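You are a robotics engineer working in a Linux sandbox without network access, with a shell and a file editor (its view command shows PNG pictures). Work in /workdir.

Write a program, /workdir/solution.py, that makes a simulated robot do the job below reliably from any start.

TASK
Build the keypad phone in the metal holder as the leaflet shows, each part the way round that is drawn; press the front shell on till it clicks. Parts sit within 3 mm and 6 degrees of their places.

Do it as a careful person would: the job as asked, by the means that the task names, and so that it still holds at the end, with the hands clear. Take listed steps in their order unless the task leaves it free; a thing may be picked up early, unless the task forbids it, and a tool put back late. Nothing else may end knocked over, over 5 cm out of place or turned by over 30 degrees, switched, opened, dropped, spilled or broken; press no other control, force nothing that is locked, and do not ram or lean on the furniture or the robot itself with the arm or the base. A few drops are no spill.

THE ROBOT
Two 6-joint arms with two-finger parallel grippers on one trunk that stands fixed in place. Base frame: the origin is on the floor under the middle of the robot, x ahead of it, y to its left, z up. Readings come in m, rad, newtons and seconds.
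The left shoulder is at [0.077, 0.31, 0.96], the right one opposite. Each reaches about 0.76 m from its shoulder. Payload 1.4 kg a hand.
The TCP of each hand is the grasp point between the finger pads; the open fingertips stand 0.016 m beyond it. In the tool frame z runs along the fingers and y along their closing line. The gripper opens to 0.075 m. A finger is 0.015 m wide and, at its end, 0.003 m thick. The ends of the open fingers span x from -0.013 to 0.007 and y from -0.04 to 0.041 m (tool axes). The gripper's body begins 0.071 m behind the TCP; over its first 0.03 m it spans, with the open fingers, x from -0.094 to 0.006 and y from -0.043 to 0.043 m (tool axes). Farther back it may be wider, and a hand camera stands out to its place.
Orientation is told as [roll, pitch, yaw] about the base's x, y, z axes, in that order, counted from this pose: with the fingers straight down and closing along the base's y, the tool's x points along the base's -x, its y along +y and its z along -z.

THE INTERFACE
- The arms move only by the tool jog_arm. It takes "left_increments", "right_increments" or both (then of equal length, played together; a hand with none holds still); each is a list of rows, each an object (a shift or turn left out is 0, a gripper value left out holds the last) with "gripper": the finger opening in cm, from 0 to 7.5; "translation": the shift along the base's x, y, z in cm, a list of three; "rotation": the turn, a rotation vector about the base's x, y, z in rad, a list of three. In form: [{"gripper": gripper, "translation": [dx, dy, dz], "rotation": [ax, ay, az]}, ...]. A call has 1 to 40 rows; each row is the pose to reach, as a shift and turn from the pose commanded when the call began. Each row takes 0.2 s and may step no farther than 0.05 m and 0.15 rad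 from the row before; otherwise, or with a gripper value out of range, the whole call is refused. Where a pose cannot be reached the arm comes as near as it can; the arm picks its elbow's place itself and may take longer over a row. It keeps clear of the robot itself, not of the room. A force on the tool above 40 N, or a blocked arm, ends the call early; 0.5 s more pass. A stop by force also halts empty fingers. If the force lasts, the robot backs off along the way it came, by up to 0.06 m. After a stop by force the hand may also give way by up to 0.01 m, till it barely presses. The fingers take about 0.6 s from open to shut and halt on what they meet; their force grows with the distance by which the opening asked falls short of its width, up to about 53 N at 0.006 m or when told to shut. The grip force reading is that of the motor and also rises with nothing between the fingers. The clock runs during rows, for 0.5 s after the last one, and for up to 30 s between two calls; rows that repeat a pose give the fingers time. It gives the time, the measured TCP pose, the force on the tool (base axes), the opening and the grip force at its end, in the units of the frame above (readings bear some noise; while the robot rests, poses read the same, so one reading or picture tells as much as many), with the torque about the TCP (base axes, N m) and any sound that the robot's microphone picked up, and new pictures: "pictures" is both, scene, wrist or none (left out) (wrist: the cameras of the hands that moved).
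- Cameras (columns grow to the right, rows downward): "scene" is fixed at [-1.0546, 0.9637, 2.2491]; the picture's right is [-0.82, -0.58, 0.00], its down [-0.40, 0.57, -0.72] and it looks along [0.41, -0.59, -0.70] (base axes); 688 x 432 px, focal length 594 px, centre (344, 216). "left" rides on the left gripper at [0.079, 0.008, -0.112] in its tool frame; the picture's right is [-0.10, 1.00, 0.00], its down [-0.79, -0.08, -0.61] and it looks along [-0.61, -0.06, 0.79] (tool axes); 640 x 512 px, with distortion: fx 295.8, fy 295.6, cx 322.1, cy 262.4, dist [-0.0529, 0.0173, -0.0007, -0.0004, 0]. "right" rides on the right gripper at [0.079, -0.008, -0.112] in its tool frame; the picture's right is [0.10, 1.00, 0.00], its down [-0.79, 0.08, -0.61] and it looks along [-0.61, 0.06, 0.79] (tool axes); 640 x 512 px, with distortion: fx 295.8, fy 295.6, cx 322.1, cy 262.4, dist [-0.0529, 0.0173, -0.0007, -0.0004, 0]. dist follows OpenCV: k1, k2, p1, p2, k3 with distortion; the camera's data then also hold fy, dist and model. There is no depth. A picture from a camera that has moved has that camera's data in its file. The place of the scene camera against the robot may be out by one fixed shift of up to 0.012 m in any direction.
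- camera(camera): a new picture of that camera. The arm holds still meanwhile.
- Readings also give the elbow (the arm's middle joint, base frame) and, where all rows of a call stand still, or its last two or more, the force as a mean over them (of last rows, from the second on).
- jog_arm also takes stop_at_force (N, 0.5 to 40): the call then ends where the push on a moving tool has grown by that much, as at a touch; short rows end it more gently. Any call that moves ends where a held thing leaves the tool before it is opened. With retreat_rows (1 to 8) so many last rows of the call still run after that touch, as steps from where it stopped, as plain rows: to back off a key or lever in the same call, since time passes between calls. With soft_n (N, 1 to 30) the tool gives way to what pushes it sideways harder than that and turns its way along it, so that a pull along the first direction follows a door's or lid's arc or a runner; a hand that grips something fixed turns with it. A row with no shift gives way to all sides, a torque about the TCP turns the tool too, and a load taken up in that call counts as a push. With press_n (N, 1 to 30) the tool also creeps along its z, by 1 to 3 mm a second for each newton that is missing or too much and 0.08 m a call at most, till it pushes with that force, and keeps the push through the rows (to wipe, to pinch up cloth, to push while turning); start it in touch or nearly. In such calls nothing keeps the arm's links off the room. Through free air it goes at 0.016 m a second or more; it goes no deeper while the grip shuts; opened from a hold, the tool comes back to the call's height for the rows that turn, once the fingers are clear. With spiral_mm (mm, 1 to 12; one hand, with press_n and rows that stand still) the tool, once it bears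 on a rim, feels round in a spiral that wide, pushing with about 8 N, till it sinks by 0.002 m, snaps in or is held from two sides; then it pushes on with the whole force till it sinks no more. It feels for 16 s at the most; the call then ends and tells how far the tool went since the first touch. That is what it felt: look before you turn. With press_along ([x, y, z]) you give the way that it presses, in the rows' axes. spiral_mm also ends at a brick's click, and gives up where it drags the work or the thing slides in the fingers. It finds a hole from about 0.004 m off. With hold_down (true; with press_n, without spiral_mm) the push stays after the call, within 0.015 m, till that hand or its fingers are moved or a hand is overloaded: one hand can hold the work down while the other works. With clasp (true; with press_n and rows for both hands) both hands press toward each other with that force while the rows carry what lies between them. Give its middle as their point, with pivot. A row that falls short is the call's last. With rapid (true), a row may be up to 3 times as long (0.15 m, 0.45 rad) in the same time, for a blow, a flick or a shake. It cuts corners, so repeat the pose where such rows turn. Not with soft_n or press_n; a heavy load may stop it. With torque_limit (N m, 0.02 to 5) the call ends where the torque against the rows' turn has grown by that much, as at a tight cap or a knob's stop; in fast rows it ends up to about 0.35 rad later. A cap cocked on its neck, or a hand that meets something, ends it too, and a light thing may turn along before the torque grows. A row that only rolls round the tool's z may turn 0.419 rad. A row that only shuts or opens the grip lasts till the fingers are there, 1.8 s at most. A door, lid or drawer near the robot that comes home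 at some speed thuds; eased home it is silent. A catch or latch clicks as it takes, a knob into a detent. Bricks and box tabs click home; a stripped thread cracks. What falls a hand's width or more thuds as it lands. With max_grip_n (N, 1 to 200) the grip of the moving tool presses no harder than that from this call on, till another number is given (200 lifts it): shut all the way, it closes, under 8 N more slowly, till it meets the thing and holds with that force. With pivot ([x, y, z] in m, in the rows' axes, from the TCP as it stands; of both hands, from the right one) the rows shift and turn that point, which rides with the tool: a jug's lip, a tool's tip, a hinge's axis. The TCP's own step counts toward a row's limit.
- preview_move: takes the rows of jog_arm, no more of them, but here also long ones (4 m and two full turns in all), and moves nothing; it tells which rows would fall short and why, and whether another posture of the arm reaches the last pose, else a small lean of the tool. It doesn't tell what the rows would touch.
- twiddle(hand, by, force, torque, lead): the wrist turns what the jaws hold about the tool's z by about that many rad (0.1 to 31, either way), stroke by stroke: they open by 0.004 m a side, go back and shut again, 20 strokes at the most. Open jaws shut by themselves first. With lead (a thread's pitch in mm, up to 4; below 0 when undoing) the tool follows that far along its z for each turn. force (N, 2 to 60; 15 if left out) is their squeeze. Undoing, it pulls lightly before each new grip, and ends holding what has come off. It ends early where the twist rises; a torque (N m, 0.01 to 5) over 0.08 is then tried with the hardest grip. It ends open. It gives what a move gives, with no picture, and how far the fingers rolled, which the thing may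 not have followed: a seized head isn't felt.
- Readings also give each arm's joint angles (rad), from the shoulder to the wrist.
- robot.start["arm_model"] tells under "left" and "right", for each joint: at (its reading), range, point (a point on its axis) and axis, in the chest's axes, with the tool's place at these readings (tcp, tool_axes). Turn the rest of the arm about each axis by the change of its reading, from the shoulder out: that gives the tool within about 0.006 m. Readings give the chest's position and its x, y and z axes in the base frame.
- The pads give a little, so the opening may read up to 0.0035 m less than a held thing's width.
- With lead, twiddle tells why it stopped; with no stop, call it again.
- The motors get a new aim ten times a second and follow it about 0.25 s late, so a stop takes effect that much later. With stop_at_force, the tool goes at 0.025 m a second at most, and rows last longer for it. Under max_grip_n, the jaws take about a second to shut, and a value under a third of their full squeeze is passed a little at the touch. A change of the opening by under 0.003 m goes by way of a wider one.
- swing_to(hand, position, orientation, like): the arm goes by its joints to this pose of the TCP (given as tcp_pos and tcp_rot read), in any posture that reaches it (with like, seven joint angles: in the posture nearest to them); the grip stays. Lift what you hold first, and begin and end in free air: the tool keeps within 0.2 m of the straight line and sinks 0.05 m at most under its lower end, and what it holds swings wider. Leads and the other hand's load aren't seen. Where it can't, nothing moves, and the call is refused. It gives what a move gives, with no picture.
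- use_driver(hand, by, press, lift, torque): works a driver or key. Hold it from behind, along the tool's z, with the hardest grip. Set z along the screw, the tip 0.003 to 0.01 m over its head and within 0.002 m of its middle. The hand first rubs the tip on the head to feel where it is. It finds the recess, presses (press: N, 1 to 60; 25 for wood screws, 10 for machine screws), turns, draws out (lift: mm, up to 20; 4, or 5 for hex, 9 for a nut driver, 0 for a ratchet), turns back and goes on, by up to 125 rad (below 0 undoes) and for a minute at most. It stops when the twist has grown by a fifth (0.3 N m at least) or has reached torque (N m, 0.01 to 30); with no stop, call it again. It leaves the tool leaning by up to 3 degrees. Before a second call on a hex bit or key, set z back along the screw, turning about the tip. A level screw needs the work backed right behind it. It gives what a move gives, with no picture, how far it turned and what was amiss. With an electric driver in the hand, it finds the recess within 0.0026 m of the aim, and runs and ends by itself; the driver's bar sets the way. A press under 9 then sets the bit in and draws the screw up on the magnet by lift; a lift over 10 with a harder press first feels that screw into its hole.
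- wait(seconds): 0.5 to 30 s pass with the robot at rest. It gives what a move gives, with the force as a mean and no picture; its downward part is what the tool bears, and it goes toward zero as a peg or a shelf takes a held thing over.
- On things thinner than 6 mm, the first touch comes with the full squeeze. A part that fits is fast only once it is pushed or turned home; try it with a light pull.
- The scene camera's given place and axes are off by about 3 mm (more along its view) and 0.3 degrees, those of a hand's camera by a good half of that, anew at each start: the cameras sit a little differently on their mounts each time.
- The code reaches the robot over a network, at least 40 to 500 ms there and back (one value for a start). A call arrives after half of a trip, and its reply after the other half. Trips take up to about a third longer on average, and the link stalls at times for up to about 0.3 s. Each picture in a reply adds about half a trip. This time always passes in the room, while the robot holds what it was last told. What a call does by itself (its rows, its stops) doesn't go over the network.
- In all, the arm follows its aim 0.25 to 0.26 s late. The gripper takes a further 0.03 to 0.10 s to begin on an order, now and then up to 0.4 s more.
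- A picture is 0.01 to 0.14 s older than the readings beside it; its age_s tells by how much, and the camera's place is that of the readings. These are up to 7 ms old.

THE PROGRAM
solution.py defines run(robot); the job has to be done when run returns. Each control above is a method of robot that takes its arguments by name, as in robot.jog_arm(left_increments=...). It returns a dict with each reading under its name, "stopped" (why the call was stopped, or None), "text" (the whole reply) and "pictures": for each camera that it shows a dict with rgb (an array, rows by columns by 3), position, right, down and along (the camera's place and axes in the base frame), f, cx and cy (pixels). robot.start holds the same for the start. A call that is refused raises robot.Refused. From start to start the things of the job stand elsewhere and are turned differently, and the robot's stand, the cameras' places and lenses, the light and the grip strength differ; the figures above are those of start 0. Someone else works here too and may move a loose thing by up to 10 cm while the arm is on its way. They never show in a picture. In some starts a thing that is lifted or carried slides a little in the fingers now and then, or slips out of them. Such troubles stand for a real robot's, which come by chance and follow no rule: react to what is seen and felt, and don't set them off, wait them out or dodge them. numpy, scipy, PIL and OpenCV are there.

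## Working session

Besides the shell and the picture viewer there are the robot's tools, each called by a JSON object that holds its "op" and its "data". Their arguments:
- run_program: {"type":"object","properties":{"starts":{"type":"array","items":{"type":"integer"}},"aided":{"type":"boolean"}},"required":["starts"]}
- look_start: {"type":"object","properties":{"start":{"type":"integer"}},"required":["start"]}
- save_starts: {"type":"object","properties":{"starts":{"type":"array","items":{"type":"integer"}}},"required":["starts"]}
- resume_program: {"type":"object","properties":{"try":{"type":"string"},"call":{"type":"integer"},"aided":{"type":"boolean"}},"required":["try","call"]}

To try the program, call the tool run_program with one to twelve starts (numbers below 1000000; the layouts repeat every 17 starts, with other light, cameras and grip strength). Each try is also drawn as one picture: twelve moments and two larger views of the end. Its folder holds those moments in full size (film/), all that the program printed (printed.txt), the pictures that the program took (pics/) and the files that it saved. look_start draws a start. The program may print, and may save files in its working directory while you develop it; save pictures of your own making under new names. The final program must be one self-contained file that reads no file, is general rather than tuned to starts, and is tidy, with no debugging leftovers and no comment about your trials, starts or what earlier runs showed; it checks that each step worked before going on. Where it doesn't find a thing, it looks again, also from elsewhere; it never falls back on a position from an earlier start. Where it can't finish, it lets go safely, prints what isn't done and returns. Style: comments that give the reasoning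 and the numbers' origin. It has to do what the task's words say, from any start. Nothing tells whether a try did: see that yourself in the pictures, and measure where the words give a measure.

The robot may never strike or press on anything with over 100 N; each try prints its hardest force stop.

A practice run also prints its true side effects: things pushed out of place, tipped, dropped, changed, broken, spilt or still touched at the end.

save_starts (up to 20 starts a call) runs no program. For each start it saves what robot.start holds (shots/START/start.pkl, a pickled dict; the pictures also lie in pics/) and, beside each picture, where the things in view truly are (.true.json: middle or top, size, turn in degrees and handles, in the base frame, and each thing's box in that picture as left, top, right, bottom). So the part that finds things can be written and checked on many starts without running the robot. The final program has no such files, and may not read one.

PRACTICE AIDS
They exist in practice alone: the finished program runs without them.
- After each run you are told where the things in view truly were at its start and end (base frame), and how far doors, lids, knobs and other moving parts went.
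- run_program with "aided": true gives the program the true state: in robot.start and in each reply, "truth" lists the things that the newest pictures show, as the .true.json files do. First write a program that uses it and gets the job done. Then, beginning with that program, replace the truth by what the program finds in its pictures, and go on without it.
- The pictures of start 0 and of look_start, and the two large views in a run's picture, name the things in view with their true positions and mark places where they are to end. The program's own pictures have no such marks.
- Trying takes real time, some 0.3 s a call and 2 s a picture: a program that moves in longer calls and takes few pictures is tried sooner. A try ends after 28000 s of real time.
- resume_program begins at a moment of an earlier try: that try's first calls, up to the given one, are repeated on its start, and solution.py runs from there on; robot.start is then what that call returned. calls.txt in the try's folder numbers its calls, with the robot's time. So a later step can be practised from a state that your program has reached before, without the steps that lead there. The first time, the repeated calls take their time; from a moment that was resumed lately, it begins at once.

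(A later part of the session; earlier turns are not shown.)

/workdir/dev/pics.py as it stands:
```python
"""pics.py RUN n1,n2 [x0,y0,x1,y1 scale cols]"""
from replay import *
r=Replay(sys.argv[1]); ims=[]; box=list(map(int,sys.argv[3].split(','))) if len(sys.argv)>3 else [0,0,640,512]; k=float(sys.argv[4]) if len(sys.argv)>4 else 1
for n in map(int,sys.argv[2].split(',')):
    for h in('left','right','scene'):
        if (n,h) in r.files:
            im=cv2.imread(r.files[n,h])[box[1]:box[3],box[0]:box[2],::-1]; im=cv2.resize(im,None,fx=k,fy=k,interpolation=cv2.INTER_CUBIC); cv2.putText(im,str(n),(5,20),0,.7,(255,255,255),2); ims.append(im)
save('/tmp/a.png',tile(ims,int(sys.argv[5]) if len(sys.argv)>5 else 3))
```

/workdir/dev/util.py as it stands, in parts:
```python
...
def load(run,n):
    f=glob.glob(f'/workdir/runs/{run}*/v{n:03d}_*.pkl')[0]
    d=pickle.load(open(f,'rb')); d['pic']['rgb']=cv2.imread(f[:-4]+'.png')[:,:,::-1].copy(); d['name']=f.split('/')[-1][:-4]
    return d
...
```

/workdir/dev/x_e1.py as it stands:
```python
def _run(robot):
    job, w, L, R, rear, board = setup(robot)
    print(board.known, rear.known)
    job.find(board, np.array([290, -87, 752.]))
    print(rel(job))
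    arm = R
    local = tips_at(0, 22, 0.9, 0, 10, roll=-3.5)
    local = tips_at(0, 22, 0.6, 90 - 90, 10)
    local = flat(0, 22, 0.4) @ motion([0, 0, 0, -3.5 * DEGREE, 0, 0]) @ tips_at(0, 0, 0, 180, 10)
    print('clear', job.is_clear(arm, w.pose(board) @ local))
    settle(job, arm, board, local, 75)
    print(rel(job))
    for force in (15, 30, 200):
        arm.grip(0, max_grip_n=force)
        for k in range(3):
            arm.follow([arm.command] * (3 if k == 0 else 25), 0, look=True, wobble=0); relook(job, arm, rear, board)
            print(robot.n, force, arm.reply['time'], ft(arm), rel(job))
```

View /workdir/runs/041_start3/pics/000_right.png

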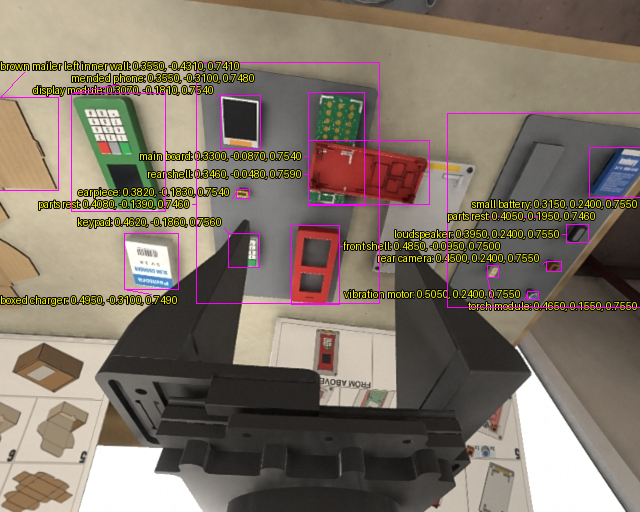

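View /workdir/runs/038_start37/film.png

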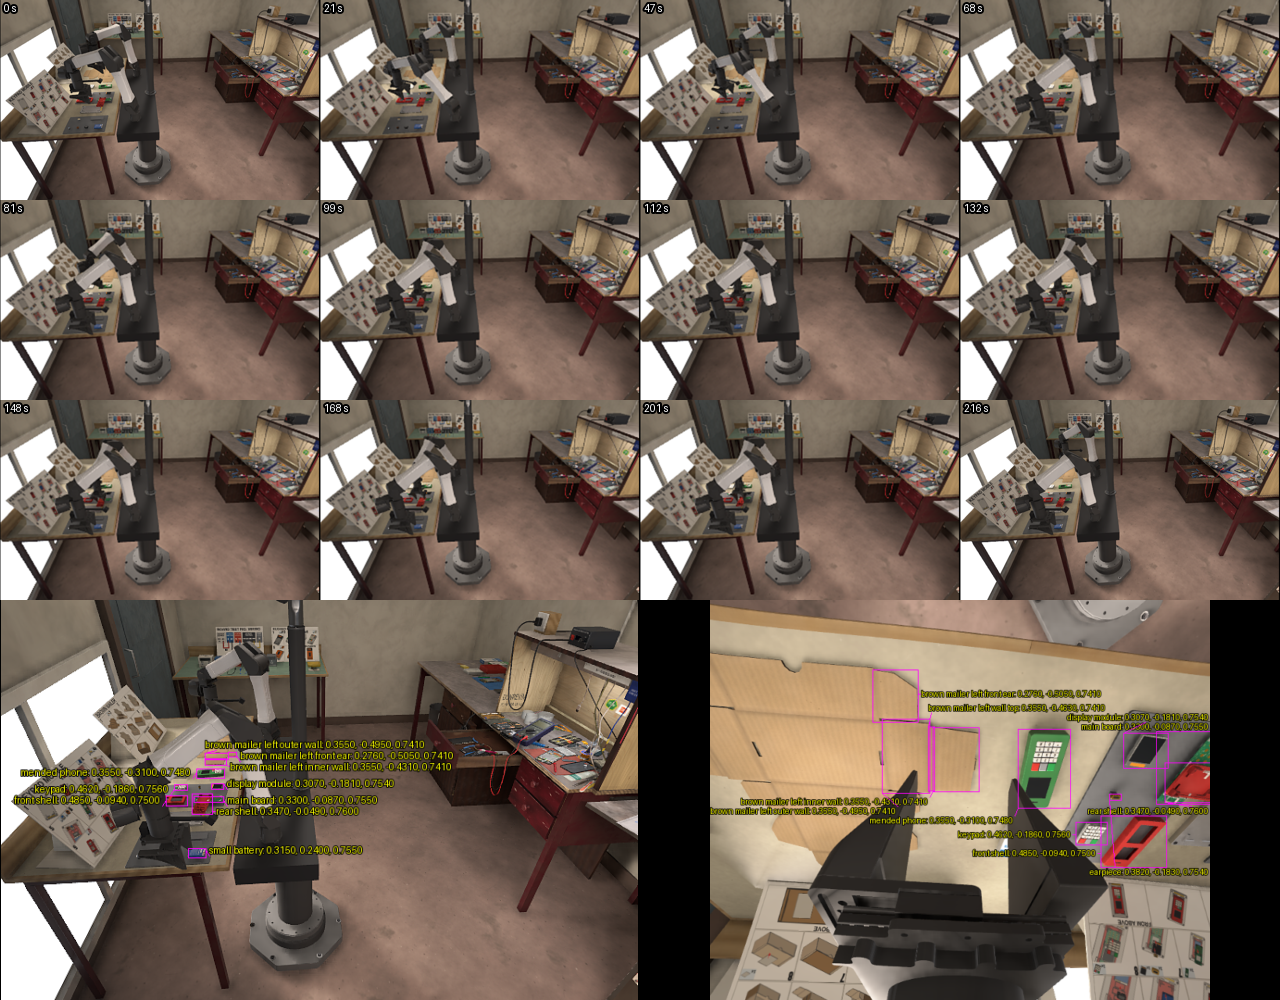

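```bash
cd /workdir; cat dev/x_peel.py dev/x_pull.py dev/x_lib.py | head -150; python - <<'E'
import json,glob
for s in (3,14,16):
    for f in sorted(glob.glob(f'shots/{s}/**/*.true.json',recursive=True))[:1]:
        d=json.load(open(f))
        print(s,f)
        for t in (d if isinstance(d,list) else d.get('things',d)):
            n=str(t)
            if 'rear' in n[:60] or 'board' in n[:60]: print('  ',n[:330])
E
```

```text
GRIP_FORCE = 200
_adv = Job.advance
def advance(self, part):
    under = self.lying_under(part)
    rel = inv(self.world.pose(part)) @ self.world.pose(under)
    print('under at', rel[:3, 3].round(1), round(yaw_of(rel) / DEGREE))
    for g in part.grips:
        g.cost += 0.2 * abs(mapped(g.pose, FINGERTIP)[1] - rel[1, 3])
    _adv(self, part)
Job.advance = advance
def peel(self, part, under):
    arm, world = part.hand, self.world
    side = np.sign((inv(world.pose(part)) @ world.pose(under))[0, 3])
    edge = inv(arm.tool()[0]) @ world.pose(part) @ flat(side * part.shape.size[0] / 2)
    start, r0 = arm.command, arm.reading
    for a, b in itertools.pairwise(STAGES):
        arm.follow([raised(start @ edge @ motion([0, 0, 0, 0, side * roll * DEGREE, 0]) @ inv(edge), h) for roll, h in np.linspace(a, b, 5)[1:]], look=True)
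        e = twist(inv(r0 @ edge) @ arm.reading @ edge)
        print(self.robot.n, b, arm.reply[arm.side + '_ft_force'], arm.reply[arm.side + '_wrist_torque'], round(arm.opening, 1), 'edge', e[:3].round(1), (e[3:] / DEGREE).round(1))
    Job.withdraw = lambda s: None
    raise Failure('stop')
Job.peel = peel
LIMIT = 0
STAGES = [(0, 0), (0, -10), (5, -15), (10, -18), (15, -18), (20, -18), (20, 0), (20, 16), (0, 28)]

def _pull(self, front):
    move = self.planner.plan(front, self.lying(front))
    self.pick(front, move)
    print('lifted', move.arm.reply['right_ft_force'])
    self.withdraw = lambda: None
Job.snap = _pull

np.set_printoptions(precision=2, suppress=True, linewidth=200)
def setup(robot):
    job = restore(Job(robot)); w = job.world
    P = {p.name: p for p in job.parts}
    rear, board = P['rear shell'], P['main board']
    return job, w, w.arms[0], w.arms[1], rear, board
def rel(job):
    w = job.world; P = {p.name: p for p in job.parts}
    r = inv(w.pose(P['main board'])) @ w.pose(P['rear shell'])
    return f'shell in board {r[:3,3]} yaw {yaw_of(r)/DEGREE:.1f} normal {r[:2,2]/DEGREE} fits {[round(P[n].fit.share,2) if P[n].fit else None for n in ("rear shell","main board")]}'
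def tips_at(x, y, z, yaw, lean, roll=0.0):
    """tool pose with the middle of the pads' ends (tool x = 2) at the point"""
    pose = flat(yaw=yaw * DEGREE) @ motion([0, 0, 0, roll * DEGREE, 0, 0]) @ hand_pose(0, 0, 0, 0, lean * DEGREE)
    tip = mapped(pose, FINGERTIP); mid = mapped(pose, np.array([2.0, 0, 17.3]))
    return flat(x - mid[0], y - mid[1], z - tip[2]) @ pose
def settle(job, arm, thing, local, opening, heights=(45, 14, 7), tol=(1.3, 1.0, 0.5)):
    w = job.world
    for h in heights: job.go(arm, raised(w.pose(thing) @ local, h), opening)
    for k in range(7):
        job.go(arm, w.pose(thing) @ local, opening)
        miss = twist(inv(w.pose(thing) @ local) @ arm.tool()[0])[:3]
        if (np.abs(miss) < np.array(tol) * (1 + 0.15 * k)).all(): break
    print('settled', arm.side, k, miss)
def ft(arm): return f"{arm.side[0]} F {arm.reply[arm.side + '_ft_force']} T {arm.reply[arm.side + '_wrist_torque']} w {arm.opening:.1f} g {arm.reply[arm.side + '_finger_force']}"
def relook(job, arm, *parts):
    for p in parts: job.world.kalman.loosen(p.estimate, spread(1.5, 0.7, 2, 2))
    job.world.look(arm)
    for p in parts:
        if not p.fit: job.world.track(p, MOVED)
def shell_grip(job, rear, board, along, tip, lean=10):
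    """arm, tool pose in the shell's axes"""
    w = job.world; best = None
    for arm in w.arms:
        for yaw in (90, -90):
            local = tips_at(0, along, tip, yaw, lean)
            j = arm.chain.inverse(raised(w.pose(rear) @ local, 20))
            if arm.chain.slack(j) > 0.15 and job.is_clear(arm, w.pose(rear) @ local):
                score = min(j[2], 1.3) + min(arm.chain.slack(j), 0.6)
                if best is None or score > best[0]: best = score, arm, local
    return best[1:]
3 shots/3/pics/000_left.true.json
   {'name': 'rear shell', 'centre': [0.346, -0.048, 0.759], 'size': [0.052, 0.122, 0.012], 'yaw': -3.0, 'tilt': 0, 'foot_top_z': [0.753, 0.766], 'box': [26, 109, 164, 169]}
   {'name': 'rear camera', 'centre': [0.45, 0.24, 0.755], 'size': [0.012, 0.012, 0.007], 'yaw': -90.0, 'tilt': 0, 'foot_top_z': [0.752, 0.759], 'box': [365, 220, 376, 231]}
   {'name': 'main board', 'centre': [0.33, -0.087, 0.754], 'size': [0.041, 0.111, 0.003], 'yaw': -92.0, 'tilt': 1, 'foot_top_z': [0.752, 0.756], 'box': [4, 58, 102, 178]}
14 shots/14/pics/000_left.true.json
   {'name': 'rear shell', 'centre': [0.311, -0.122, 0.758], 'size': [0.052, 0.122, 0.012], 'yaw': -137.0, 'tilt': 2, 'foot_top_z': [0.75, 0.766], 'box': [100, 68, 185, 181]}
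   {'name': 'rear camera', 'centre': [0.435, 0.176, 0.755], 'size': [0.012, 0.012, 0.007], 'yaw': -88.0, 'tilt': 0, 'foot_top_z': [0.752, 0.759], 'box': [389, 203, 398, 214]}
   {'name': 'main board', 'centre': [0.296, -0.154, 0.754], 'size': [0.041, 0.111, 0.003], 'yaw': -88.0, 'tilt': 3, 'foot_top_z': [0.752, 0.757], 'box': [60, 59, 144, 168]}
16 shots/16/pics/000_left.true.json
   {'name': 'rear shell', 'centre': [0.46, -0.114, 0.758], 'size': [0.052, 0.122, 0.012], 'yaw': -177.0, 'tilt': 0, 'foot_top_z': [0.752, 0.764], 'box': [-8, 264, 40, 294]}
   {'name': 'rear camera', 'centre': [0.536, 0.172, 0.755], 'size': [0.012, 0.012, 0.007], 'yaw': -88.0, 'tilt': 0, 'foot_top_z': [0.752, 0.759]}
   {'name': 'main board', 'centre': [0.43, -0.135, 0.754], 'size': [0.041, 0.111, 0.003], 'yaw': -90.0, 'tilt': 0, 'foot_top_z': [0.752, 0.755]}
```

```bash
cd /workdir; for r in 020_start16 020_start20 021_start16 021_start20 022_start20 030_start20 031_start20 032_start20 033_start20 034_start20 035_start20 036_start20; do echo "== $r"; cut -c1-230 runs/$r/printed.txt | head -24; done
```

```text
== 020_start16
Trying again: the rear shell is not where it was.
Giving up: too many setbacks. Not done: fitting the rear shell, fitting the battery, fitting the torch, fitting the loudspeaker, fitting the motor, fitting the rear camera, fitting the main board, fitting the earpiece, fitting the
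real seconds 116
== 020_start20
Giving up: stop. Not done: fitting the rear shell, fitting the battery, fitting the torch, fitting the loudspeaker, fitting the motor, fitting the rear camera, fitting the main board, fitting the earpiece, fitting the display, fit
real seconds 119
== 021_start16
Trying again: the fingers do not get down around the rear shell.
Trying again: the main board has come up with the rear shell.
Trying again: the rear shell is not where it was.
Trying again: stopped in row 10 (right hand): the held thing left the tool; the commanded pose is now the measured one.
Trying again: the rear shell is not where it was.
Trying again: stopped in row 10 (right hand): the held thing left the tool; the commanded pose is now the measured one.
Trying again: the rear shell is not where it was.
Giving up: too many setbacks. Not done: fitting the rear shell, fitting the battery, fitting the torch, fitting the loudspeaker, fitting the motor, fitting the rear camera, fitting the main board, fitting the earpiece, fitting the
real seconds 336
== 021_start20
Trying again: the main board has come up with the rear shell.
Trying again: the main board has come up with the rear shell.
Trying again: the main board has come up with the rear shell.
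Trying again: the main board has come up with the rear shell.
Trying again: the main board has come up with the rear shell.
Trying again: the main board has come up with the rear shell.
Trying again: the main board has come up with the rear shell.
Giving up: too many setbacks. Not done: fitting the rear shell, fitting the battery, fitting the torch, fitting the loudspeaker, fitting the motor, fitting the rear camera, fitting the main board, fitting the earpiece, fitting the
real seconds 498
== 022_start20
resumed 75.0 75.0 under at 35 (0, -10) 36 (5, -15) 37 (10, -18) 38 (15, -18) 39 (20, -18) 40 (20, 0) 41 (20, 16) 42 (0, 28) Giving up: stop. Not done: fitting the rear shell, fitting the battery, fitting the torch, fitting the lou
real seconds 93
== 030_start20
resumed 75.0 75.0 [-0.1 -0.1 -0.2]
True True
shell in board [-39.08  15.33   0.58] yaw 88.6 normal [-1.   -0.03] fits [None, None]
clear False
~~~~~~^^^^^^^^^^^^^^^^^^^^^^^^^^^^
  File "solution.py", line 1977, in settle
    for h in heights: job.go(arm, raised(w.pose(thing) @ local, h), opening)
                      ~~~~~~^^^^^^^^^^^^^^^^^^^^^^^^^^^^^^^^^^^^^^^^^^^^^^^^
  File "solution.py", line 1433, in go
    arm.go(goal, opening)
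    ~~~~~~^^^^^^^^^^^^^^^
  File "solution.py", line 888, in go
    self.follow(path + self.line(path[-1], glide[0]) + glide, opening, look, wobble=1)
    ~~~~~~~~~~~^^^^^^^^^^^^^^^^^^^^^^^^^^^^^^^^^^^^^^^^^^^^^^^^^^^^^^^^^^^^^^^^^^^^^^^
  File "solution.py", line 839, in follow
    raise Stopped(self.reply['stopped'] or f'the {self.side} arm fell short')
<run_path>.Stopped: the right arm fell short

real seconds 6
== 031_start20
resumed 75.0 75.0 [-0.1 -0.1 -0.2]
True True
shell in board [-39.08  15.33   0.58] yaw 88.6 normal [-1.   -0.03] fits [None, None]
clear True
settled right 2 [0.19 0.51 0.39]
shell in board [-38.74  15.15   0.79] yaw 88.8 normal [-1.03  0.2 ] fits [0.74, 0.82]
31 15 105.9 r F [0.1, 0.0, -0.4] T [0.0, -0.02, 0.01] w 66.7 g 14.6 shell in board [-38.6   15.26   1.32] yaw 88.7 normal [-1.25 -1.27] fits [0.74, 0.99]
32 15 111.9 r F [0.8, -0.1, -0.3] T [0.02, 0.01, 0.03] w 66.7 g 14.8 shell in board [-38.35  15.35   1.54] yaw 88.6 normal [-1.3  -1.31] fits [0.73, 0.97]
33 15 117.8 r F [-0.3, 0.3, -0.4] T [-0.03, 0.01, 0.03] w 66.7 g 14.7 shell in board [-38.23  15.41   1.67] yaw 88.6 normal [-1.27 -1.31] fits [0.73, 0.99]
36 30 121.0 r F [-0.4, -0.7, -0.2] T [0.0, 0.01, 0.01] w 66.7 g 26.9 shell in board [-38.2   15.47   1.72] yaw 88.6 normal [-1.31 -1.44] fits [0.73, 0.97]
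37 30 126.9 r F [1.0, -0.1, 0.2] T [0.0, -0.05, -0.01] w 66.7 g 27.0 shell in board [-38.23  15.52   1.67] yaw 88.5 normal [-1.23 -1.4 ] fits [0.73, 0.96]
38 30 132.8 r F [0.3, 0.4, -0.2] T [-0.02, 0.0, -0.01] w 66.7 g 27.4 shell in board [-38.3   15.5    1.64] yaw 88.5 normal [-1.25 -1.32] fits [0.75, 0.95]
41 200 136.0 r F [1.3, 0.1, -0.3] T [-0.03, -0.01, 0.01] w 66.4 g 57.0 shell in board [-38.12  15.71   1.66] yaw 88.3 normal [-1.28 -1.28] fits [0.75, 0.98]
42 200 141.9 r F [0.5, 0.0, 0.0] T [-0.01, 0.03, 0.01] w 66.2 g 57.6 shell in board [-37.98  15.84   1.74] yaw 88.2 normal [-1.35 -1.5 ] fits [0.74, 0.98]
43 200 147.8 r F [-0.9, -1.0, -0.1] T [0.0, -0.01, 0.01] w 66.2 g 56.7 shell in board [-37.94  15.94   1.84] yaw 88.1 normal [-1.25 -1.42] fits [0.74, 0.99]
real seconds 135
== 032_start20
resumed 75.0 75.0 [-0.1 -0.1 -0.2]
shell in board [-39.08  15.33   0.58] yaw 88.6 normal [-1.   -0.03] fits [None, None]
settled right 0 [ 0.57 -0.98  0.32]
shell in board [-38.9   15.05   0.57] yaw 88.7 normal [-0.76  0.33] fits [0.68, 0.86]
gripped r F [1.4, 1.3, 1.3] T [-0.06, 0.14, 0.02] w 46.7 g 57.0 shell in board [-39.84  14.54  -2.51] yaw 88.8 normal [-5.28 -0.15] fits [0.8, 0.85]
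32 (0, 0, 18) r F [1.6, 1.9, -1.4] T [0.0, -0.04, -0.01] w 46.7 g 57.1 edge [-1.4 -2.  11.4] [-0.2  0.3 -0.1] shell in board [-39.27  14.03  -2.25] yaw 88.8 normal [-5.66 -0.2 ] fits [0.82, None]
33 (22, 22, 24) r F [1.5, 0.7, 0.0] T [0.0, 0.08, 0.04] w 46.7 g 57.3 edge [20.1 -0.5 17.9] [  0.1 -21.2   0.3] shell in board [-38.14  13.19  -1.61] yaw 88.8 normal [-5.84 -0.07] fits [0.85, None]
34 (22, 22, 10) r F [-1.3, -0.8, 7.8] T [-0.01, 0.58, 0.11] w 46.7 g 56.6 edge [19.9  1.7 16. ] [  0.5 -21.5   0.3] shell in board [-38.3   14.72  -0.59] yaw 88.9 normal [-6.88 -0.63] fits [0.87, 0.9]
35 (24, 22, 0) r F [-2.4, -1.4, 15.0] T [-0.05, 1.1, 0.1] w 46.7 g 57.0 edge [21.6  1.9 13.6] [  0.3 -23.7   0.5] shell in board [-37.97  14.83  -0.68] yaw 88.7 normal [-7.24 -1.13] fits [0.8, 0.94]
36 (26, 22, -10) r F [-6.4, -3.1, 26.7] T [-0.12, 1.93, 0.17] w 46.7 g 56.8 edge [22.5  1.6 13.1] [ -0.2 -26.    0.6] shell in board [-37.77  14.79  -0.82] yaw 88.7 normal [-7.64 -0.52] fits [0.81, 0.94]
37 (28, 22, -20) r F [-5.9, -2.9, 23.9] T [-0.2, 1.44, 0.12] w 46.7 g 57.1 edge [55.1 12.  21.4] [  0.9 -36.3  -0.8] shell in board [-37.61  14.75  -0.44] yaw 88.9 normal [-7.83 -0.28] fits [0.83, 0.91]
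38 (30, 22, -28) r F [-4.1, -4.0, 24.7] T [-0.12, 1.33, 0.15] w 46.7 g 57.8 edge [72.2 27.1 28. ] [  4.3 -41.8  -2.1] shell in board [-36.37  15.26  -0.41] yaw 88.3 normal [-8.04  0.47] fits [0.74, 0.88]
39 (32, 22, -34) r F [-5.3, -3.7, 26.5] T [-0.14, 1.38, 0.17] w 46.7 g 56.9 edge [75.  31.6 31.2] [  5.3 -45.5  -2.9] shell in board [-36.19  15.23  -0.25] yaw 88.3 normal [-7.8   0.61] fits [0.72, 0.93]
40 (22, 22, 25) r F [-2.8, -2.4, -1.0] T [0.01, -0.08, -0.06] w 46.7 g 56.8 edge [16.9  0.6 16.4] [ -0.5 -21.3   0.8] shell in board [-37.11  14.75  -0.36] yaw 88.7 normal [-7.81 -0.21] fits [0.75, 0.87]
real seconds 71
== 033_start20
resumed 75.0 75.0 [-0.1 -0.1 -0.2]
shell in board [-39.08  15.33   0.58] yaw 88.6 normal [-1.   -0.03] fits [None, None]
A clear True
settled right 1 [-1.14 -0.57 -0.53]
gripped r F [-1.6, -3.1, 4.3] T [0.31, -0.17, 0.0] w 39.7 g 56.6 shell in board [-38.03  20.39   1.12] yaw 91.0 normal [-4.69  0.9 ] fits [0.62, 0.43]
B clear 10 False
B clear 20 False
B clear 30 True
pressed l F [-1.6, 3.8, 9.0] T [0.05, 0.1, -0.02] w 0.0 g 43.6
r F [-1.0, -2.2, 2.8] T [0.37, -0.02, -0.05] w 39.7 g 57.2 shell in board [-37.78  19.27   4.22] yaw 88.4 normal [-4.95 -1.1 ] fits [0.6, 0.47]
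39 (0, 12) r F [1.5, 0.5, -4.3] T [-0.13, 0.12, 0.01] w 39.7 g 56.0 B [-1.4, 2.5, 7.0] edge [ 1.8 -0.9  1.8] [-0.2 -0.3 -0.4] shell in board [-37.87  20.11   2.17] yaw 88.5 normal [-5.5  -0.32] fits [0.64, 0.55]
40 (2, 20) r F [0.7, 1.7, -5.3] T [-0.31, 0.09, -0.12] w 39.7 g 56.7 B [-1.9, 1.4, 6.0] edge [ 8.8 -2.2  4.7] [-0.5 -0.6 -0.9] shell in board [-41.51  21.31   0.82] yaw 89.3 normal [-4.81 -0.57] fits [0.6, 0.68]
41 (5, 26) r F [2.8, 3.0, -6.5] T [-0.44, 0.15, -0.09] w 39.7 g 56.8 B [-1.8, 0.8, 7.0] edge [14.2 -4.9  7.4] [-0.8  0.9 -1.2] shell in board [-41.38  27.45  -4.45] yaw 88.6 normal [-5.66 -2.65] fits [0.65, 0.75]
42 (8, 32) r F [4.5, 4.4, -8.4] T [-0.6, 0.22, -0.26] w 39.7 g 56.8 B [-2.9, 1.4, 7.1] edge [14.8 -3.8 14.3] [-0.4  3.6 -1.4] shell in board [-41.46  26.69 -12.25] yaw 88.8 normal [-8.24 -2.3 ] fits [None, None]
43 (12, 38) r F [3.0, 2.2, -5.7] T [-0.55, 0.05, -0.09] w 39.7 g 56.2 B [-1.6, 1.1, 6.7] edge [16.2 -2.7 18.1] [-0.3  7.  -1.4] shell in board [-41.76  25.69 -18.44] yaw 88.9 normal [-11.63  -2.12] fits [None, None]
44 (16, 42) r F [3.9, 2.7, -7.7] T [-0.7, 0.07, -0.07] w 39.7 g 56.4 B [-2.1, 1.6, 6.7] edge [19.9 -1.5 20.8] [ 0.1  9.9 -1. ] shell in board [-43.82  24.29 -23.01] yaw 88.4 normal [-14.43  -1.75] fits [None, None]
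45 (0, 12) r F [-2.2, -5.2, 3.6] T [0.34, -0.2, 0.03] w 39.7 g 56.4 B [-1.4, -0.6, 4.4] edge [12.  -4.4 12.2] [-0.6 -1.9 -0. ] shell in board [-39.89  26.32  -8.8 ] yaw 87.5 normal [-3.04 -2.45] fits [None, None]
46 (0, 0) r F [-1.6, -5.9, 8.5] T [0.6, -0.14, -0.04] w 39.7 g 56.3 B [-1.3, -0.8, 4.4] edge [12.3 -5.1  6.8] [-0.8 -2.  -0. ] shell in board [-40.53  27.88  -0.78] yaw 87.2 normal [-0.22 -4.86] fits [None, 0.66]
real seconds 89
== 034_start20
resumed 75.0 75.0 [-0.1 -0.1 -0.2]
shell in board [-39.08  15.33   0.58] yaw 88.6 normal [-1.   -0.03] fits [None, None]
settled right 4 [-0.81 -0.59  0.2 ]
gripped r F [0.7, -0.2, 2.6] T [-0.03, 0.16, 0.03] w 46.7 g 57.2 shell in board [-39.57  14.67  -1.78] yaw 88.7 normal [-5.58 -0.52] fits [0.8, 0.94]
B left 45 -45 261 76
Traceback (most recent call last):
  File "solution.py", line 1955, in run
    try: _run(rec)
         ~~~~^^^^^
  File "solution.py", line 2025, in _run
    if not found and B.chain.slack(B.chain.inverse(goal)) > 0.1 and B.chain.slack(B.chain.inverse(raised(goal, 55))) > 0.1 and B.is_clear(goal):
           ^^^^^
ValueError: The truth value of an array with more than one element is ambiguous. Use a.any() or a.all()

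real seconds 57
== 035_start20
resumed 75.0 75.0 [-0.1 -0.1 -0.2]
shell in board [-39.08  15.33   0.58] yaw 88.6 normal [-1.   -0.03] fits [None, None]
settled right 4 [ 0.21 -0.28 -0.1 ]
gripped r F [0.6, 0.0, 2.2] T [0.01, 0.12, 0.05] w 46.7 g 57.1 shell in board [-38.98  14.95  -2.17] yaw 88.5 normal [-6.05 -0.11] fits [0.81, 0.85]
B left 45 -45 259 44
pressed l F [-1.0, 0.7, 6.7] T [0.06, -0.01, -0.01] w 0.0 g 44.2
49 (0, 12) r F [0.4, -0.5, -5.6] T [0.03, -0.24, 0.04] w 46.7 g 57.1 B [-0.6, 0.6, 8.3] edge [ 4.  -0.4  1.2] [-0.2 -0.6  0.2]
50 (2, 20) r F [1.7, -0.4, -9.1] T [0.02, -0.42, 0.08] w 46.7 g 57.0 B [-0.8, 1.3, 7.5] edge [ 5.3 -3.3  4.6] [-1.2  0.5  1.1]
51 (4, 28) r F [-3.8, -2.8, -9.3] T [-0.03, -0.61, 0.09] w 46.7 g 56.8 B [-0.1, 2.2, 7.8] edge [ 8.7 -7.7  9. ] [-2.1  2.1  1. ]
52 (6, 36) r F [-2.6, -4.2, -11.3] T [0.01, -0.61, 0.1] w 46.7 g 57.2 B [-1.7, 2.1, 8.4] edge [11.  -8.7 13.9] [-2.3  3.2  1.3]
53 (8, 44) r F [4.4, -0.6, -13.4] T [-0.13, -0.73, 0.1] w 46.7 g 56.4 B [-1.4, 2.9, 10.3] edge [ 13.8 -11.1  19.8] [-2.6  4.8  1.1]
54 (10, 50) r F [-1.3, -4.0, -12.4] T [-0.06, -0.78, 0.16] w 46.7 g 56.6 B [-1.6, 2.5, 9.6] edge [ 16.2 -12.8  23.9] [-3.1  6.5  1.7]
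55 (0, 20) r F [4.5, 2.2, -6.5] T [-0.03, -0.27, 0.03] w 46.7 g 57.5 B [-0.4, -0.1, 7.0] edge [ 6.8 -0.1  9.7] [-0.1 -0.9  0.3]
real seconds 111
== 036_start20
resumed 75.0 75.0 [-0.1 -0.1 -0.2]
shell in board [-39.08  15.33   0.58] yaw 88.6 normal [-1.   -0.03] fits [None, None]
A clear True
settled right 0 [ 1.09  0.26 -0.2 ]
gripped r F [0.1, -0.5, 0.9] T [0.16, -0.08, 0.03] w 39.7 g 56.5 shell in board [-33.67  17.27  -0.79] yaw 88.0 normal [-2.88  0.54] fits [None, 0.46]
point on board [-82.41   2.34   1.02]
B clear 25 False
B clear 30 False
B clear 35 True
pressed l F [-7.2, 19.1, 25.4] T [0.03, -0.02, -0.1] w 0.0 g 39.6
r F [0.5, -4.0, 3.8] T [0.98, -0.18, -0.07] w 39.7 g 56.6 shell in board [-41.93  20.78   2.98] yaw 88.2 normal [-5.41 -2.53] fits [0.59, 0.54]
38 (0, 12) r F [3.0, -1.9, -2.3] T [0.41, 0.02, -0.03] w 39.7 g 56.8 B [-5.4, 12.9, 19.8] edge [5.6 0.3 2.6] [ 0.3 -1.2 -0.2] shell in board [-38.13  22.22  -0.01] yaw 89.1 normal [-5.38 -1.05] fits [0.69, 0.72]
39 (4, 22) r F [3.3, 0.8, -9.1] T [-0.53, 0.19, -0.16] w 39.7 g 56.6 B [-3.5, 3.8, 13.1] edge [18.3 -3.7  2.2] [-0.1 -1.  -1.3] shell in board [-38.49  21.62   0.19] yaw 89.6 normal [-4.64 -0.28] fits [0.67, 0.76]
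40 (8, 30) r F [3.6, 1.8, -7.6] T [-0.65, 0.09, -0.17] w 39.7 g 56.8 B [-4.0, 3.2, 11.4] edge [22.1 -5.5  7.1] [-0.4  1.6 -1.2] shell in board [-38.42  17.68  -5.25] yaw 88.8 normal [-7.81  8.63] fits [0.59, None]
stopped in row 5 (right hand): the held thing left the tool; the commanded pose is now the measured one
real seconds 85
```

```bash
cd /workdir/dev; for f in x_e.py x_e1.py x_e2.py x_e3.py x_e4.py; do echo "== $f"; wc -l $f; done; tail -n 45 x_e4.py; echo ======; tail -n 30 x_e3.py
```

```text
== x_e.py
80 x_e.py
== x_e1.py
17 x_e1.py
== x_e2.py
27 x_e2.py
== x_e3.py
39 x_e3.py
== x_e4.py
41 x_e4.py
def tilted(point, yaw, toward, angle):
    axis = np.cross([0, 0, 1], toward)
    pose = motion(np.r_[0, 0, 0, axis * angle * DEGREE]) @ hand_pose(0, 0, 0, yaw * DEGREE, 0)
    return flat(*(point - mapped(pose, np.array([0.5, 0, 17.3])))) @ pose
def _run(robot):
    job, w, L, R, rear, board = setup(robot)
    job.find(board, w.pose(rear)[:3, 3])
    print(rel(job))
    under = inv(w.pose(rear)) @ w.pose(board)
    side = np.sign(under[0, 3])
    A, local = shell_grip(job, rear, board, ALONG, TIP, LEAN)
    B = L if A is R else R
    settle(job, A, rear, local, 61)
    A.grip(0, max_grip_n=200)
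    w.hand_over(rear, A); w.centre(rear, local)
    A.follow([A.command] * 2, look=True, wobble=0); relook(job, A, board); print('gripped', ft(A), rel(job))
    job.make_way = lambda arm: None
    point = mapped(w.pose(board), np.array(POINT))
    toward = point - A.tool()[0][:3, 3]; toward[2] = 0; toward /= norm(toward)
    found = None
    for angle in (45,):
        for swing in (0, 45, -45):
            t = flat(yaw=swing * DEGREE)[:3, :3] @ toward
            for yaw in (math.atan2(t[1], t[0]) / DEGREE + d for d in (90, -90, 180, 135, -135)):
                goal = tilted(point, yaw, t, angle)
                if found is None and B.chain.slack(B.chain.inverse(goal)) > 0.1 and B.chain.slack(B.chain.inverse(raised(goal, 55))) > 0.1 and B.is_clear(goal):
                    found = goal; print('B', B.side, angle, swing, round(yaw), robot.n)
    if found is None: print('none', robot.n); return
    hold = inv(w.pose(board)) @ found
    for h in (40, 12, 6): job.go(B, raised(w.pose(board) @ hold, h), 0)
    B.sink(PRESS + 6); print('pressed', ft(B))
    pivot = inv(A.tool()[0]) @ w.pose(rear) @ flat(0, ALONG, 0)
    start, r0 = A.command, A.reading
    def pose(roll, h): return raised(start @ pivot @ motion([0, 0, 0, 0, -side * roll * DEGREE, 0]) @ inv(pivot), h)
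    for a, b in itertools.pairwise(STAGES):
        try: A.follow([pose(*s) for s in np.linspace(a, b, 6)[1:]], look=True)
        except Stopped as e: print(e); break
        e = twist(inv(r0 @ pivot) @ A.reading @ pivot)
        print(robot.n, b, ft(A), 'B', A.reply[B.side + '_ft_force'], 'edge', e[:3].round(1), (e[3:] / DEGREE).round(1))
ALONG, TIP, LEAN, PRESS, POINT = -53, 5, 10, 40, (8, -38, 1.25)
STAGES = [(0, 0), (0, 12), (2, 20), (4, 28), (6, 36), (8, 44), (10, 50), (0, 20)]
======
    print('A clear', job.is_clear(A, w.pose(board) @ local))
    settle(job, A, board, local, 50)
    A.grip(0, max_grip_n=200)
    w.hand_over(board, A); w.centre(board, local)
    A.follow([A.command] * 2, look=True, wobble=0); relook(job, A, rear); print('gripped', ft(A), rel(job))
    job.make_way = lambda arm: None
    point = mapped(w.pose(rear), end); print('point on board', mapped(over, end))
    for roll in (25, 30, 35, 40):
        goal = tips_at(*point, 0, LEAN, roll * side)
        ok = B.chain.slack(B.chain.inverse(goal)) > 0.1 and B.is_clear(goal)
        print('B clear', roll, ok)
        if ok: break
    else: return
    hold = inv(w.pose(rear)) @ goal
    for h in (40, 12, 6): job.go(B, raised(w.pose(rear) @ hold, h), 0)
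    B.sink(PRESS + 6); print('pressed', ft(B))
    A.follow([A.command] * 2, look=True, wobble=0); relook(job, A, rear); print(ft(A), rel(job))
    pivot = inv(A.tool()[0]) @ w.pose(board) @ flat(side * 20.35)
    start, r0 = A.command, A.reading
    def pose(roll, h): return raised(start @ pivot @ motion([0, 0, 0, 0, -side * roll * DEGREE, 0]) @ inv(pivot), h)
    for a, b in itertools.pairwise(STAGES):
        before = inv(A.tool()[0]) @ w.pose(rear)
        try: A.follow([pose(*s) for s in np.linspace(a, b, 6)[1:]], look=True)
        except Stopped as e: print(e); break
        e = twist(inv(r0 @ pivot) @ A.reading @ pivot)
        w.kalman.reset(rear.estimate, A.tool()[0] @ before, spread(1, 3, 4, 1)); w.kalman.loosen(board.estimate, spread(.5, .5, 3, .5))
        w.look(A)
        print(robot.n, b, ft(A), 'B', A.reply[B.side + '_ft_force'], 'edge', e[:3].round(1), (e[3:] / DEGREE).round(1), rel(job))
GRIP_Y, LEAN, PRESS = -25, 10, 45
STAGES = [(0, 0), (0, 12), (4, 22), (8, 30), (12, 36), (16, 42), (20, 46), (24, 50), (28, 52), (32, 54), (16, 40), (0, 12), (0, 0)]
```

```bash
cd /workdir/dev; ls ../runs/033_start20/pics ../runs/036_start20/pics ../runs/032_start20/pics | tr '\n' ' '; rm -f /tmp/a.png; python pics.py 033_start20 35,41,43,44,45,46 140,120,500,400 1.5 3
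```

```text
../runs/032_start20/pics: 032_right.json 032_right.png 037_right.json 037_right.png 039_right.json 039_right.png 040_right.json 040_right.png 042_right.json 042_right.png 046_right.json 046_right.png 047_right.json 047_right.png 048_right.json 048_right.png 049_right.json 049_right.png 051_right.json 051_right.png 052_right.json 052_right.png 053_right.json 053_right.png 054_right.json 054_right.png 056_right.json 056_right.png 057_right.json 057_right.png  ../runs/033_start20/pics: 032_right.json 032_right.png 034_right.json 034_right.png 036_right.json 036_right.png 037_right.json 037_right.png 039_right.json 039_right.png 040_right.json 040_right.png 044_right.json 044_right.png 048_left.json 048_left.png 050_left.json 050_left.png 051_left.json 051_left.png 053_left.json 053_left.png 054_right.json 054_right.png 055_right.json 055_right.png 056_right.json 056_right.png 058_right.json 058_right.png 059_right.json 059_right.png 060_right.json 060_right.png 061_right.json 061_right.png 063_right.json 063_right.png 064_right.json 064_right.png  ../runs/036_start20/pics: 032_right.json 032_right.png 034_right.json 034_right.png 036_right.json 036_right.png 037_right.json 037_right.png 039_right.json 039_right.png 043_right.json 043_right.png 047_left.json 047_left.png 049_left.json 049_left.png 050_left.json 050_left.png 052_left.json 052_left.png 053_right.json 053_right.png 054_right.json 054_right.png 055_right.json 055_right.png 057_right.json 057_right.png 058_right.json 058_right.png 
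```

```bash
cd /workdir/dev; rm -f /tmp/a.png; python pics.py 033_start20 44,54,59,61,63,64 120,60,520,380 1.3 3; ls -la /tmp/a.png
```

```text
-rw-r--r-- 1 agent agent 240748 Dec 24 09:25 /tmp/a.png
```

View /tmp/a.png

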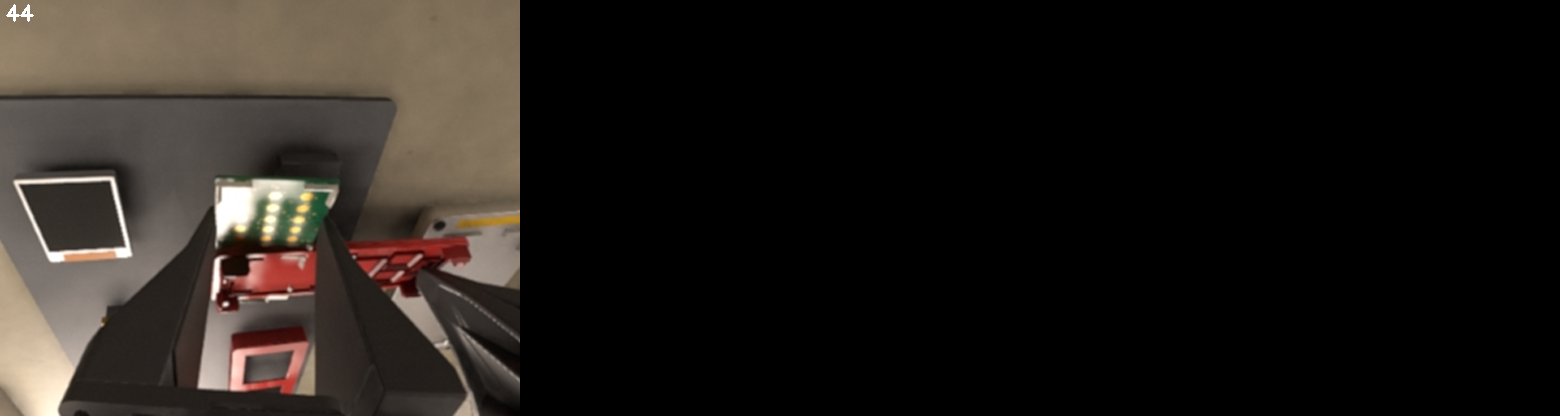

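```bash
cd /workdir/dev; rm -f /tmp/a.png; python pics.py 033_start20 38,40,42,44,45,46 230,140,510,330 1.9 3; ls -la /tmp/a.png
```

```text
-rw-r--r-- 1 agent agent 1151175 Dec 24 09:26 /tmp/a.png
```

View /tmp/a.png

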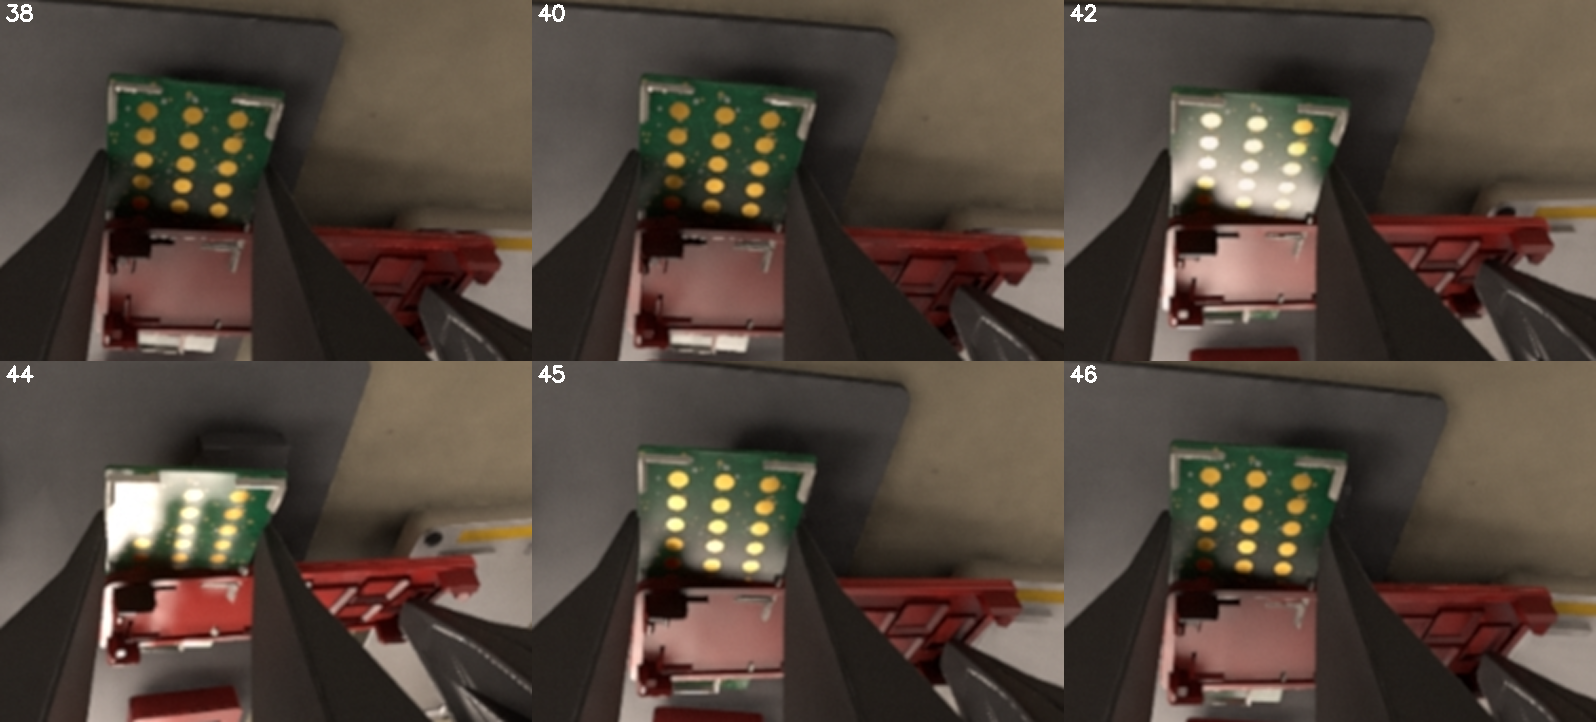

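```bash
cd /workdir; for s in 132 120 106; do echo "=== $s"; cat runs/040_start$s/printed.txt | cut -c1-200; grep -n "PLAN\|Trying\|^CP\|found" runs/040_start$s/notes.txt | cut -d'|' -f1 | cut -c1-170 | awk -v s=$s '{a[NR]=$0} /Trying/{for(i=NR-2;i<=NR;i++)p[i]=1; p[NR+1]=1;p[NR+2]=1} END{for(i=1;i<=NR;i++) if(p[i]) print a[i]}'; done
```

```text
=== 132
Trying again: the earpiece sits too deep in the fingers.
Trying again: the display is not where it was.
Trying again: the display is not where it was.
Trying again: the display is not where it was.
The phone is built, and its front shell has clicked on.
real seconds 1314
230:CP earpiece call 193
231:[197 545s l] PLAN earpiece right lean 5 tip 2.3 width 14.0 gaps (4.5, 4.5) to main board 180 yaw -3 cost 0.7 
252:Trying again: the earpiece sits too deep in the fingers.
253:[216 596s r] PLAN earpiece left lean 10 tip 2.3 width 14.0 gaps (4.5, 2.5) to main board 180 yaw 0 cost 0.9 
288:CP display call 239
289:[274 682s l] PLAN display right lean 5 tip 1.1 width 34.7 gaps (4.5, 4.5) to right mat -90 yaw -2 cost 1.1 
292:Trying again: the display is not where it was.
294:[279 703s r] found display [ 223.31 -216.62  753.41] 87.9 0.5 {'outline': np.float64(1.0), 'screen': np.float64(0.7272727272727273), 'flex': np.float64(0.846153846153
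295:[355 710s r] PLAN display right lean 0 tip 1.1 width 34.7 gaps (4.5, 4.5) to right mat -90 yaw -2 cost 1.4 
303:Trying again: the display is not where it was.
305:[363 758s r] found display [ 223.58 -216.51  753.06] 88.0 0.5 {'outline': np.float64(1.0), 'screen': np.float64(0.6818181818181818), 'flex': np.float64(0.923076923076
306:[447 765s r] PLAN display right lean 5 tip 1.1 width 34.7 gaps (4.5, 4.5) to right mat -90 yaw -2 cost 1.8 
309:Trying again: the display is not where it was.
311:[452 805s r] found display [ 223.55 -216.46  753.19] 88.0 0.3 {'outline': np.float64(1.0), 'screen': np.float64(0.6666666666666666), 'flex': np.float64(0.961538461538
312:[537 811s r] PLAN display right lean 0 tip 1.1 width 34.7 gaps (4.5, 4.5) to right mat -90 yaw -2 cost 2.1 
=== 120
Trying again: the left arm cannot reach.
Trying again: the rear shell has slid in the fingers.
The phone is built, and its front shell has clicked on.
real seconds 1511
23:CP rear shell call 21
24:[26 79s r] PLAN rear shell left lean 15 tip 0.6 width 52.0 gaps (4.5, 4.5) to holder 78 yaw 13 cost 1.5 
40:Trying again: the left arm cannot reach.
41:[43 118s l] PLAN rear shell left lean 25 tip 0.6 width 52.0 gaps (4.5, 4.5) to holder 78 yaw 13 cost 4.1 
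59:[74 177s l] PLAN rear shell left lean 10 tip 0.6 width 52.0 gaps (4.5, 4.5) to holder 66 yaw -103 cost 1.1 
75:[97 229s l] PLAN rear shell right lean 25 tip 6 width 50 gaps (4.5, 4.5) to holder 0 yaw 66 cost 6.0 
91:Trying again: the rear shell has slid in the fingers.
98:[116 296s r] PLAN rear shell left lean 10 tip 0.6 width 52.0 gaps (2.5, 4.5) to holder 0 yaw 66 cost 1.3 
122:CP battery call 134
=== 106
Trying again: the battery is not where it was.
The phone is built, and its front shell has clicked on.
real seconds 1139
78:[71 220s l] PLAN battery left lean 10 tip 2.9 width 52.0 gaps (4.5, 4.5) to rear shell 0 yaw -1 cost 1.4 
80:[72 227s l] found battery [285.82 238.75 752.41] 87.7 1.1 {'outline': np.float64(0.975609756097561), 'strip': np.float64(1.0)} 
81:Trying again: the battery is not where it was.
82:[74 227s l] PLAN battery left lean 5 tip 2.9 width 52.0 gaps (4.5, 4.5) to rear shell 0 yaw 88 cost 2.3 
110:CP torch call 95
```

```bash
cd /workdir/dev; sed -n 289,330p ../runs/040_start132/notes.txt | cut -d'|' -f1 | cut -c1-150; rm -f /tmp/a.png; python pics.py 040_start132 275,276,356,359,448,538 0,0,640,512 0.7 3; ls -la /tmp/a.png
```

```text
[274 682s l] PLAN display right lean 5 tip 1.1 width 34.7 gaps (4.5, 4.5) to right mat -90 yaw -2 cost 1.1 
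[275 693s r] go [0.18 0.3  0.15] 
[276 696s r] go [-0.42 -0.57 -0.53] 
Trying again: the display is not where it was.
[279 703s r] go [-1.48  0.12 -0.6 ] 
[279 703s r] found display [ 223.31 -216.62  753.41] 87.9 0.5 {'outline': np.float64(1.0), 'screen': np.float64(0.7272727272727273), 'flex': np.float6
[355 710s r] PLAN display right lean 0 tip 1.1 width 34.7 gaps (4.5, 4.5) to right mat -90 yaw -2 cost 1.4 
[356 737s r] go [-1.62 -0.08 -1.44] 
[357 741s r] go [1.96 0.63 0.27] 
[358 744s r] go [0.44 0.07 0.74] 
[358 744s r] hover [0.43 0.04 7.36] 
[359 747s r] go [ 0.37 -0.53  0.65] 
[359 747s r] down [0.39 0.58 0.76] 
[360 751s r] go [-0.99  0.52 -0.59] 
Trying again: the display is not where it was.
[363 758s r] go [ 0.67 -0.06  1.18] 
[363 758s r] found display [ 223.58 -216.51  753.06] 88.0 0.5 {'outline': np.float64(1.0), 'screen': np.float64(0.6818181818181818), 'flex': np.float6
[447 765s r] PLAN display right lean 5 tip 1.1 width 34.7 gaps (4.5, 4.5) to right mat -90 yaw -2 cost 1.8 
[448 794s r] go [-0.56 -0.03  0.74] 
[449 797s r] go [ 0.21 -0.28 -0.5 ] 
Trying again: the display is not where it was.
[452 805s r] go [ 0.38 -0.36  0.33] 
[452 805s r] found display [ 223.55 -216.46  753.19] 88.0 0.3 {'outline': np.float64(1.0), 'screen': np.float64(0.6666666666666666), 'flex': np.float6
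[537 811s r] PLAN display right lean 0 tip 1.1 width 34.7 gaps (4.5, 4.5) to right mat -90 yaw -2 cost 2.1 
[538 842s r] go [-0.49  0.56 -0.9 ] 
[539 845s r] go [-0.16 -0.09 -0.47] 
[540 849s r] go [ 0.59 -0.17  1.5 ] 
[540 849s r] hover [0.62 0.21 7.99] 
[541 852s r] go [ 1.04 -0.26  0.74] 
[541 852s r] down [1.09 0.25 0.81] 
[542 856s r] go [ 0.73 -0.73  0.86] 
[542 856s r] down [0.82 0.65 0.83] 
[543 859s r] go [1.08 0.2  0.1 ] 
[543 859s r] down [1.04 0.27 0.17] 
[545 862s r] crept [0.31 0.05 0.  ] 
[545 862s r] shut 34.1 34.7 16.8 
[546 864s r] lifted 34.1 [-0.21 -0.01 -0.08  0.   -0.   -0.  ] [ 0.06 -0.01 -0.09  0.   -0.   -0.  ] 
[547 872s r] go [-0.73 -1.13  0.37] 
[547 872s r] at [ 0.61  1.44 15.55] 1.58 [0.38 0.46 0.72] [-0.4, 1.0, -0.1] 
[548 875s r] go [-0.75  0.03 -1.28] 
[548 875s r] at [0.76 0.17 1.9 ] 0.82 [0.24 0.4  0.51] [-0.3, -0.6, 1.0] 
[549 877s r] TOUCH [0.91 1.14 1.1  0.87] [-1.0, -1.6, 7.3] 
-rw-r--r-- 1 agent agent 1207560 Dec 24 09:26 /tmp/a.png
```

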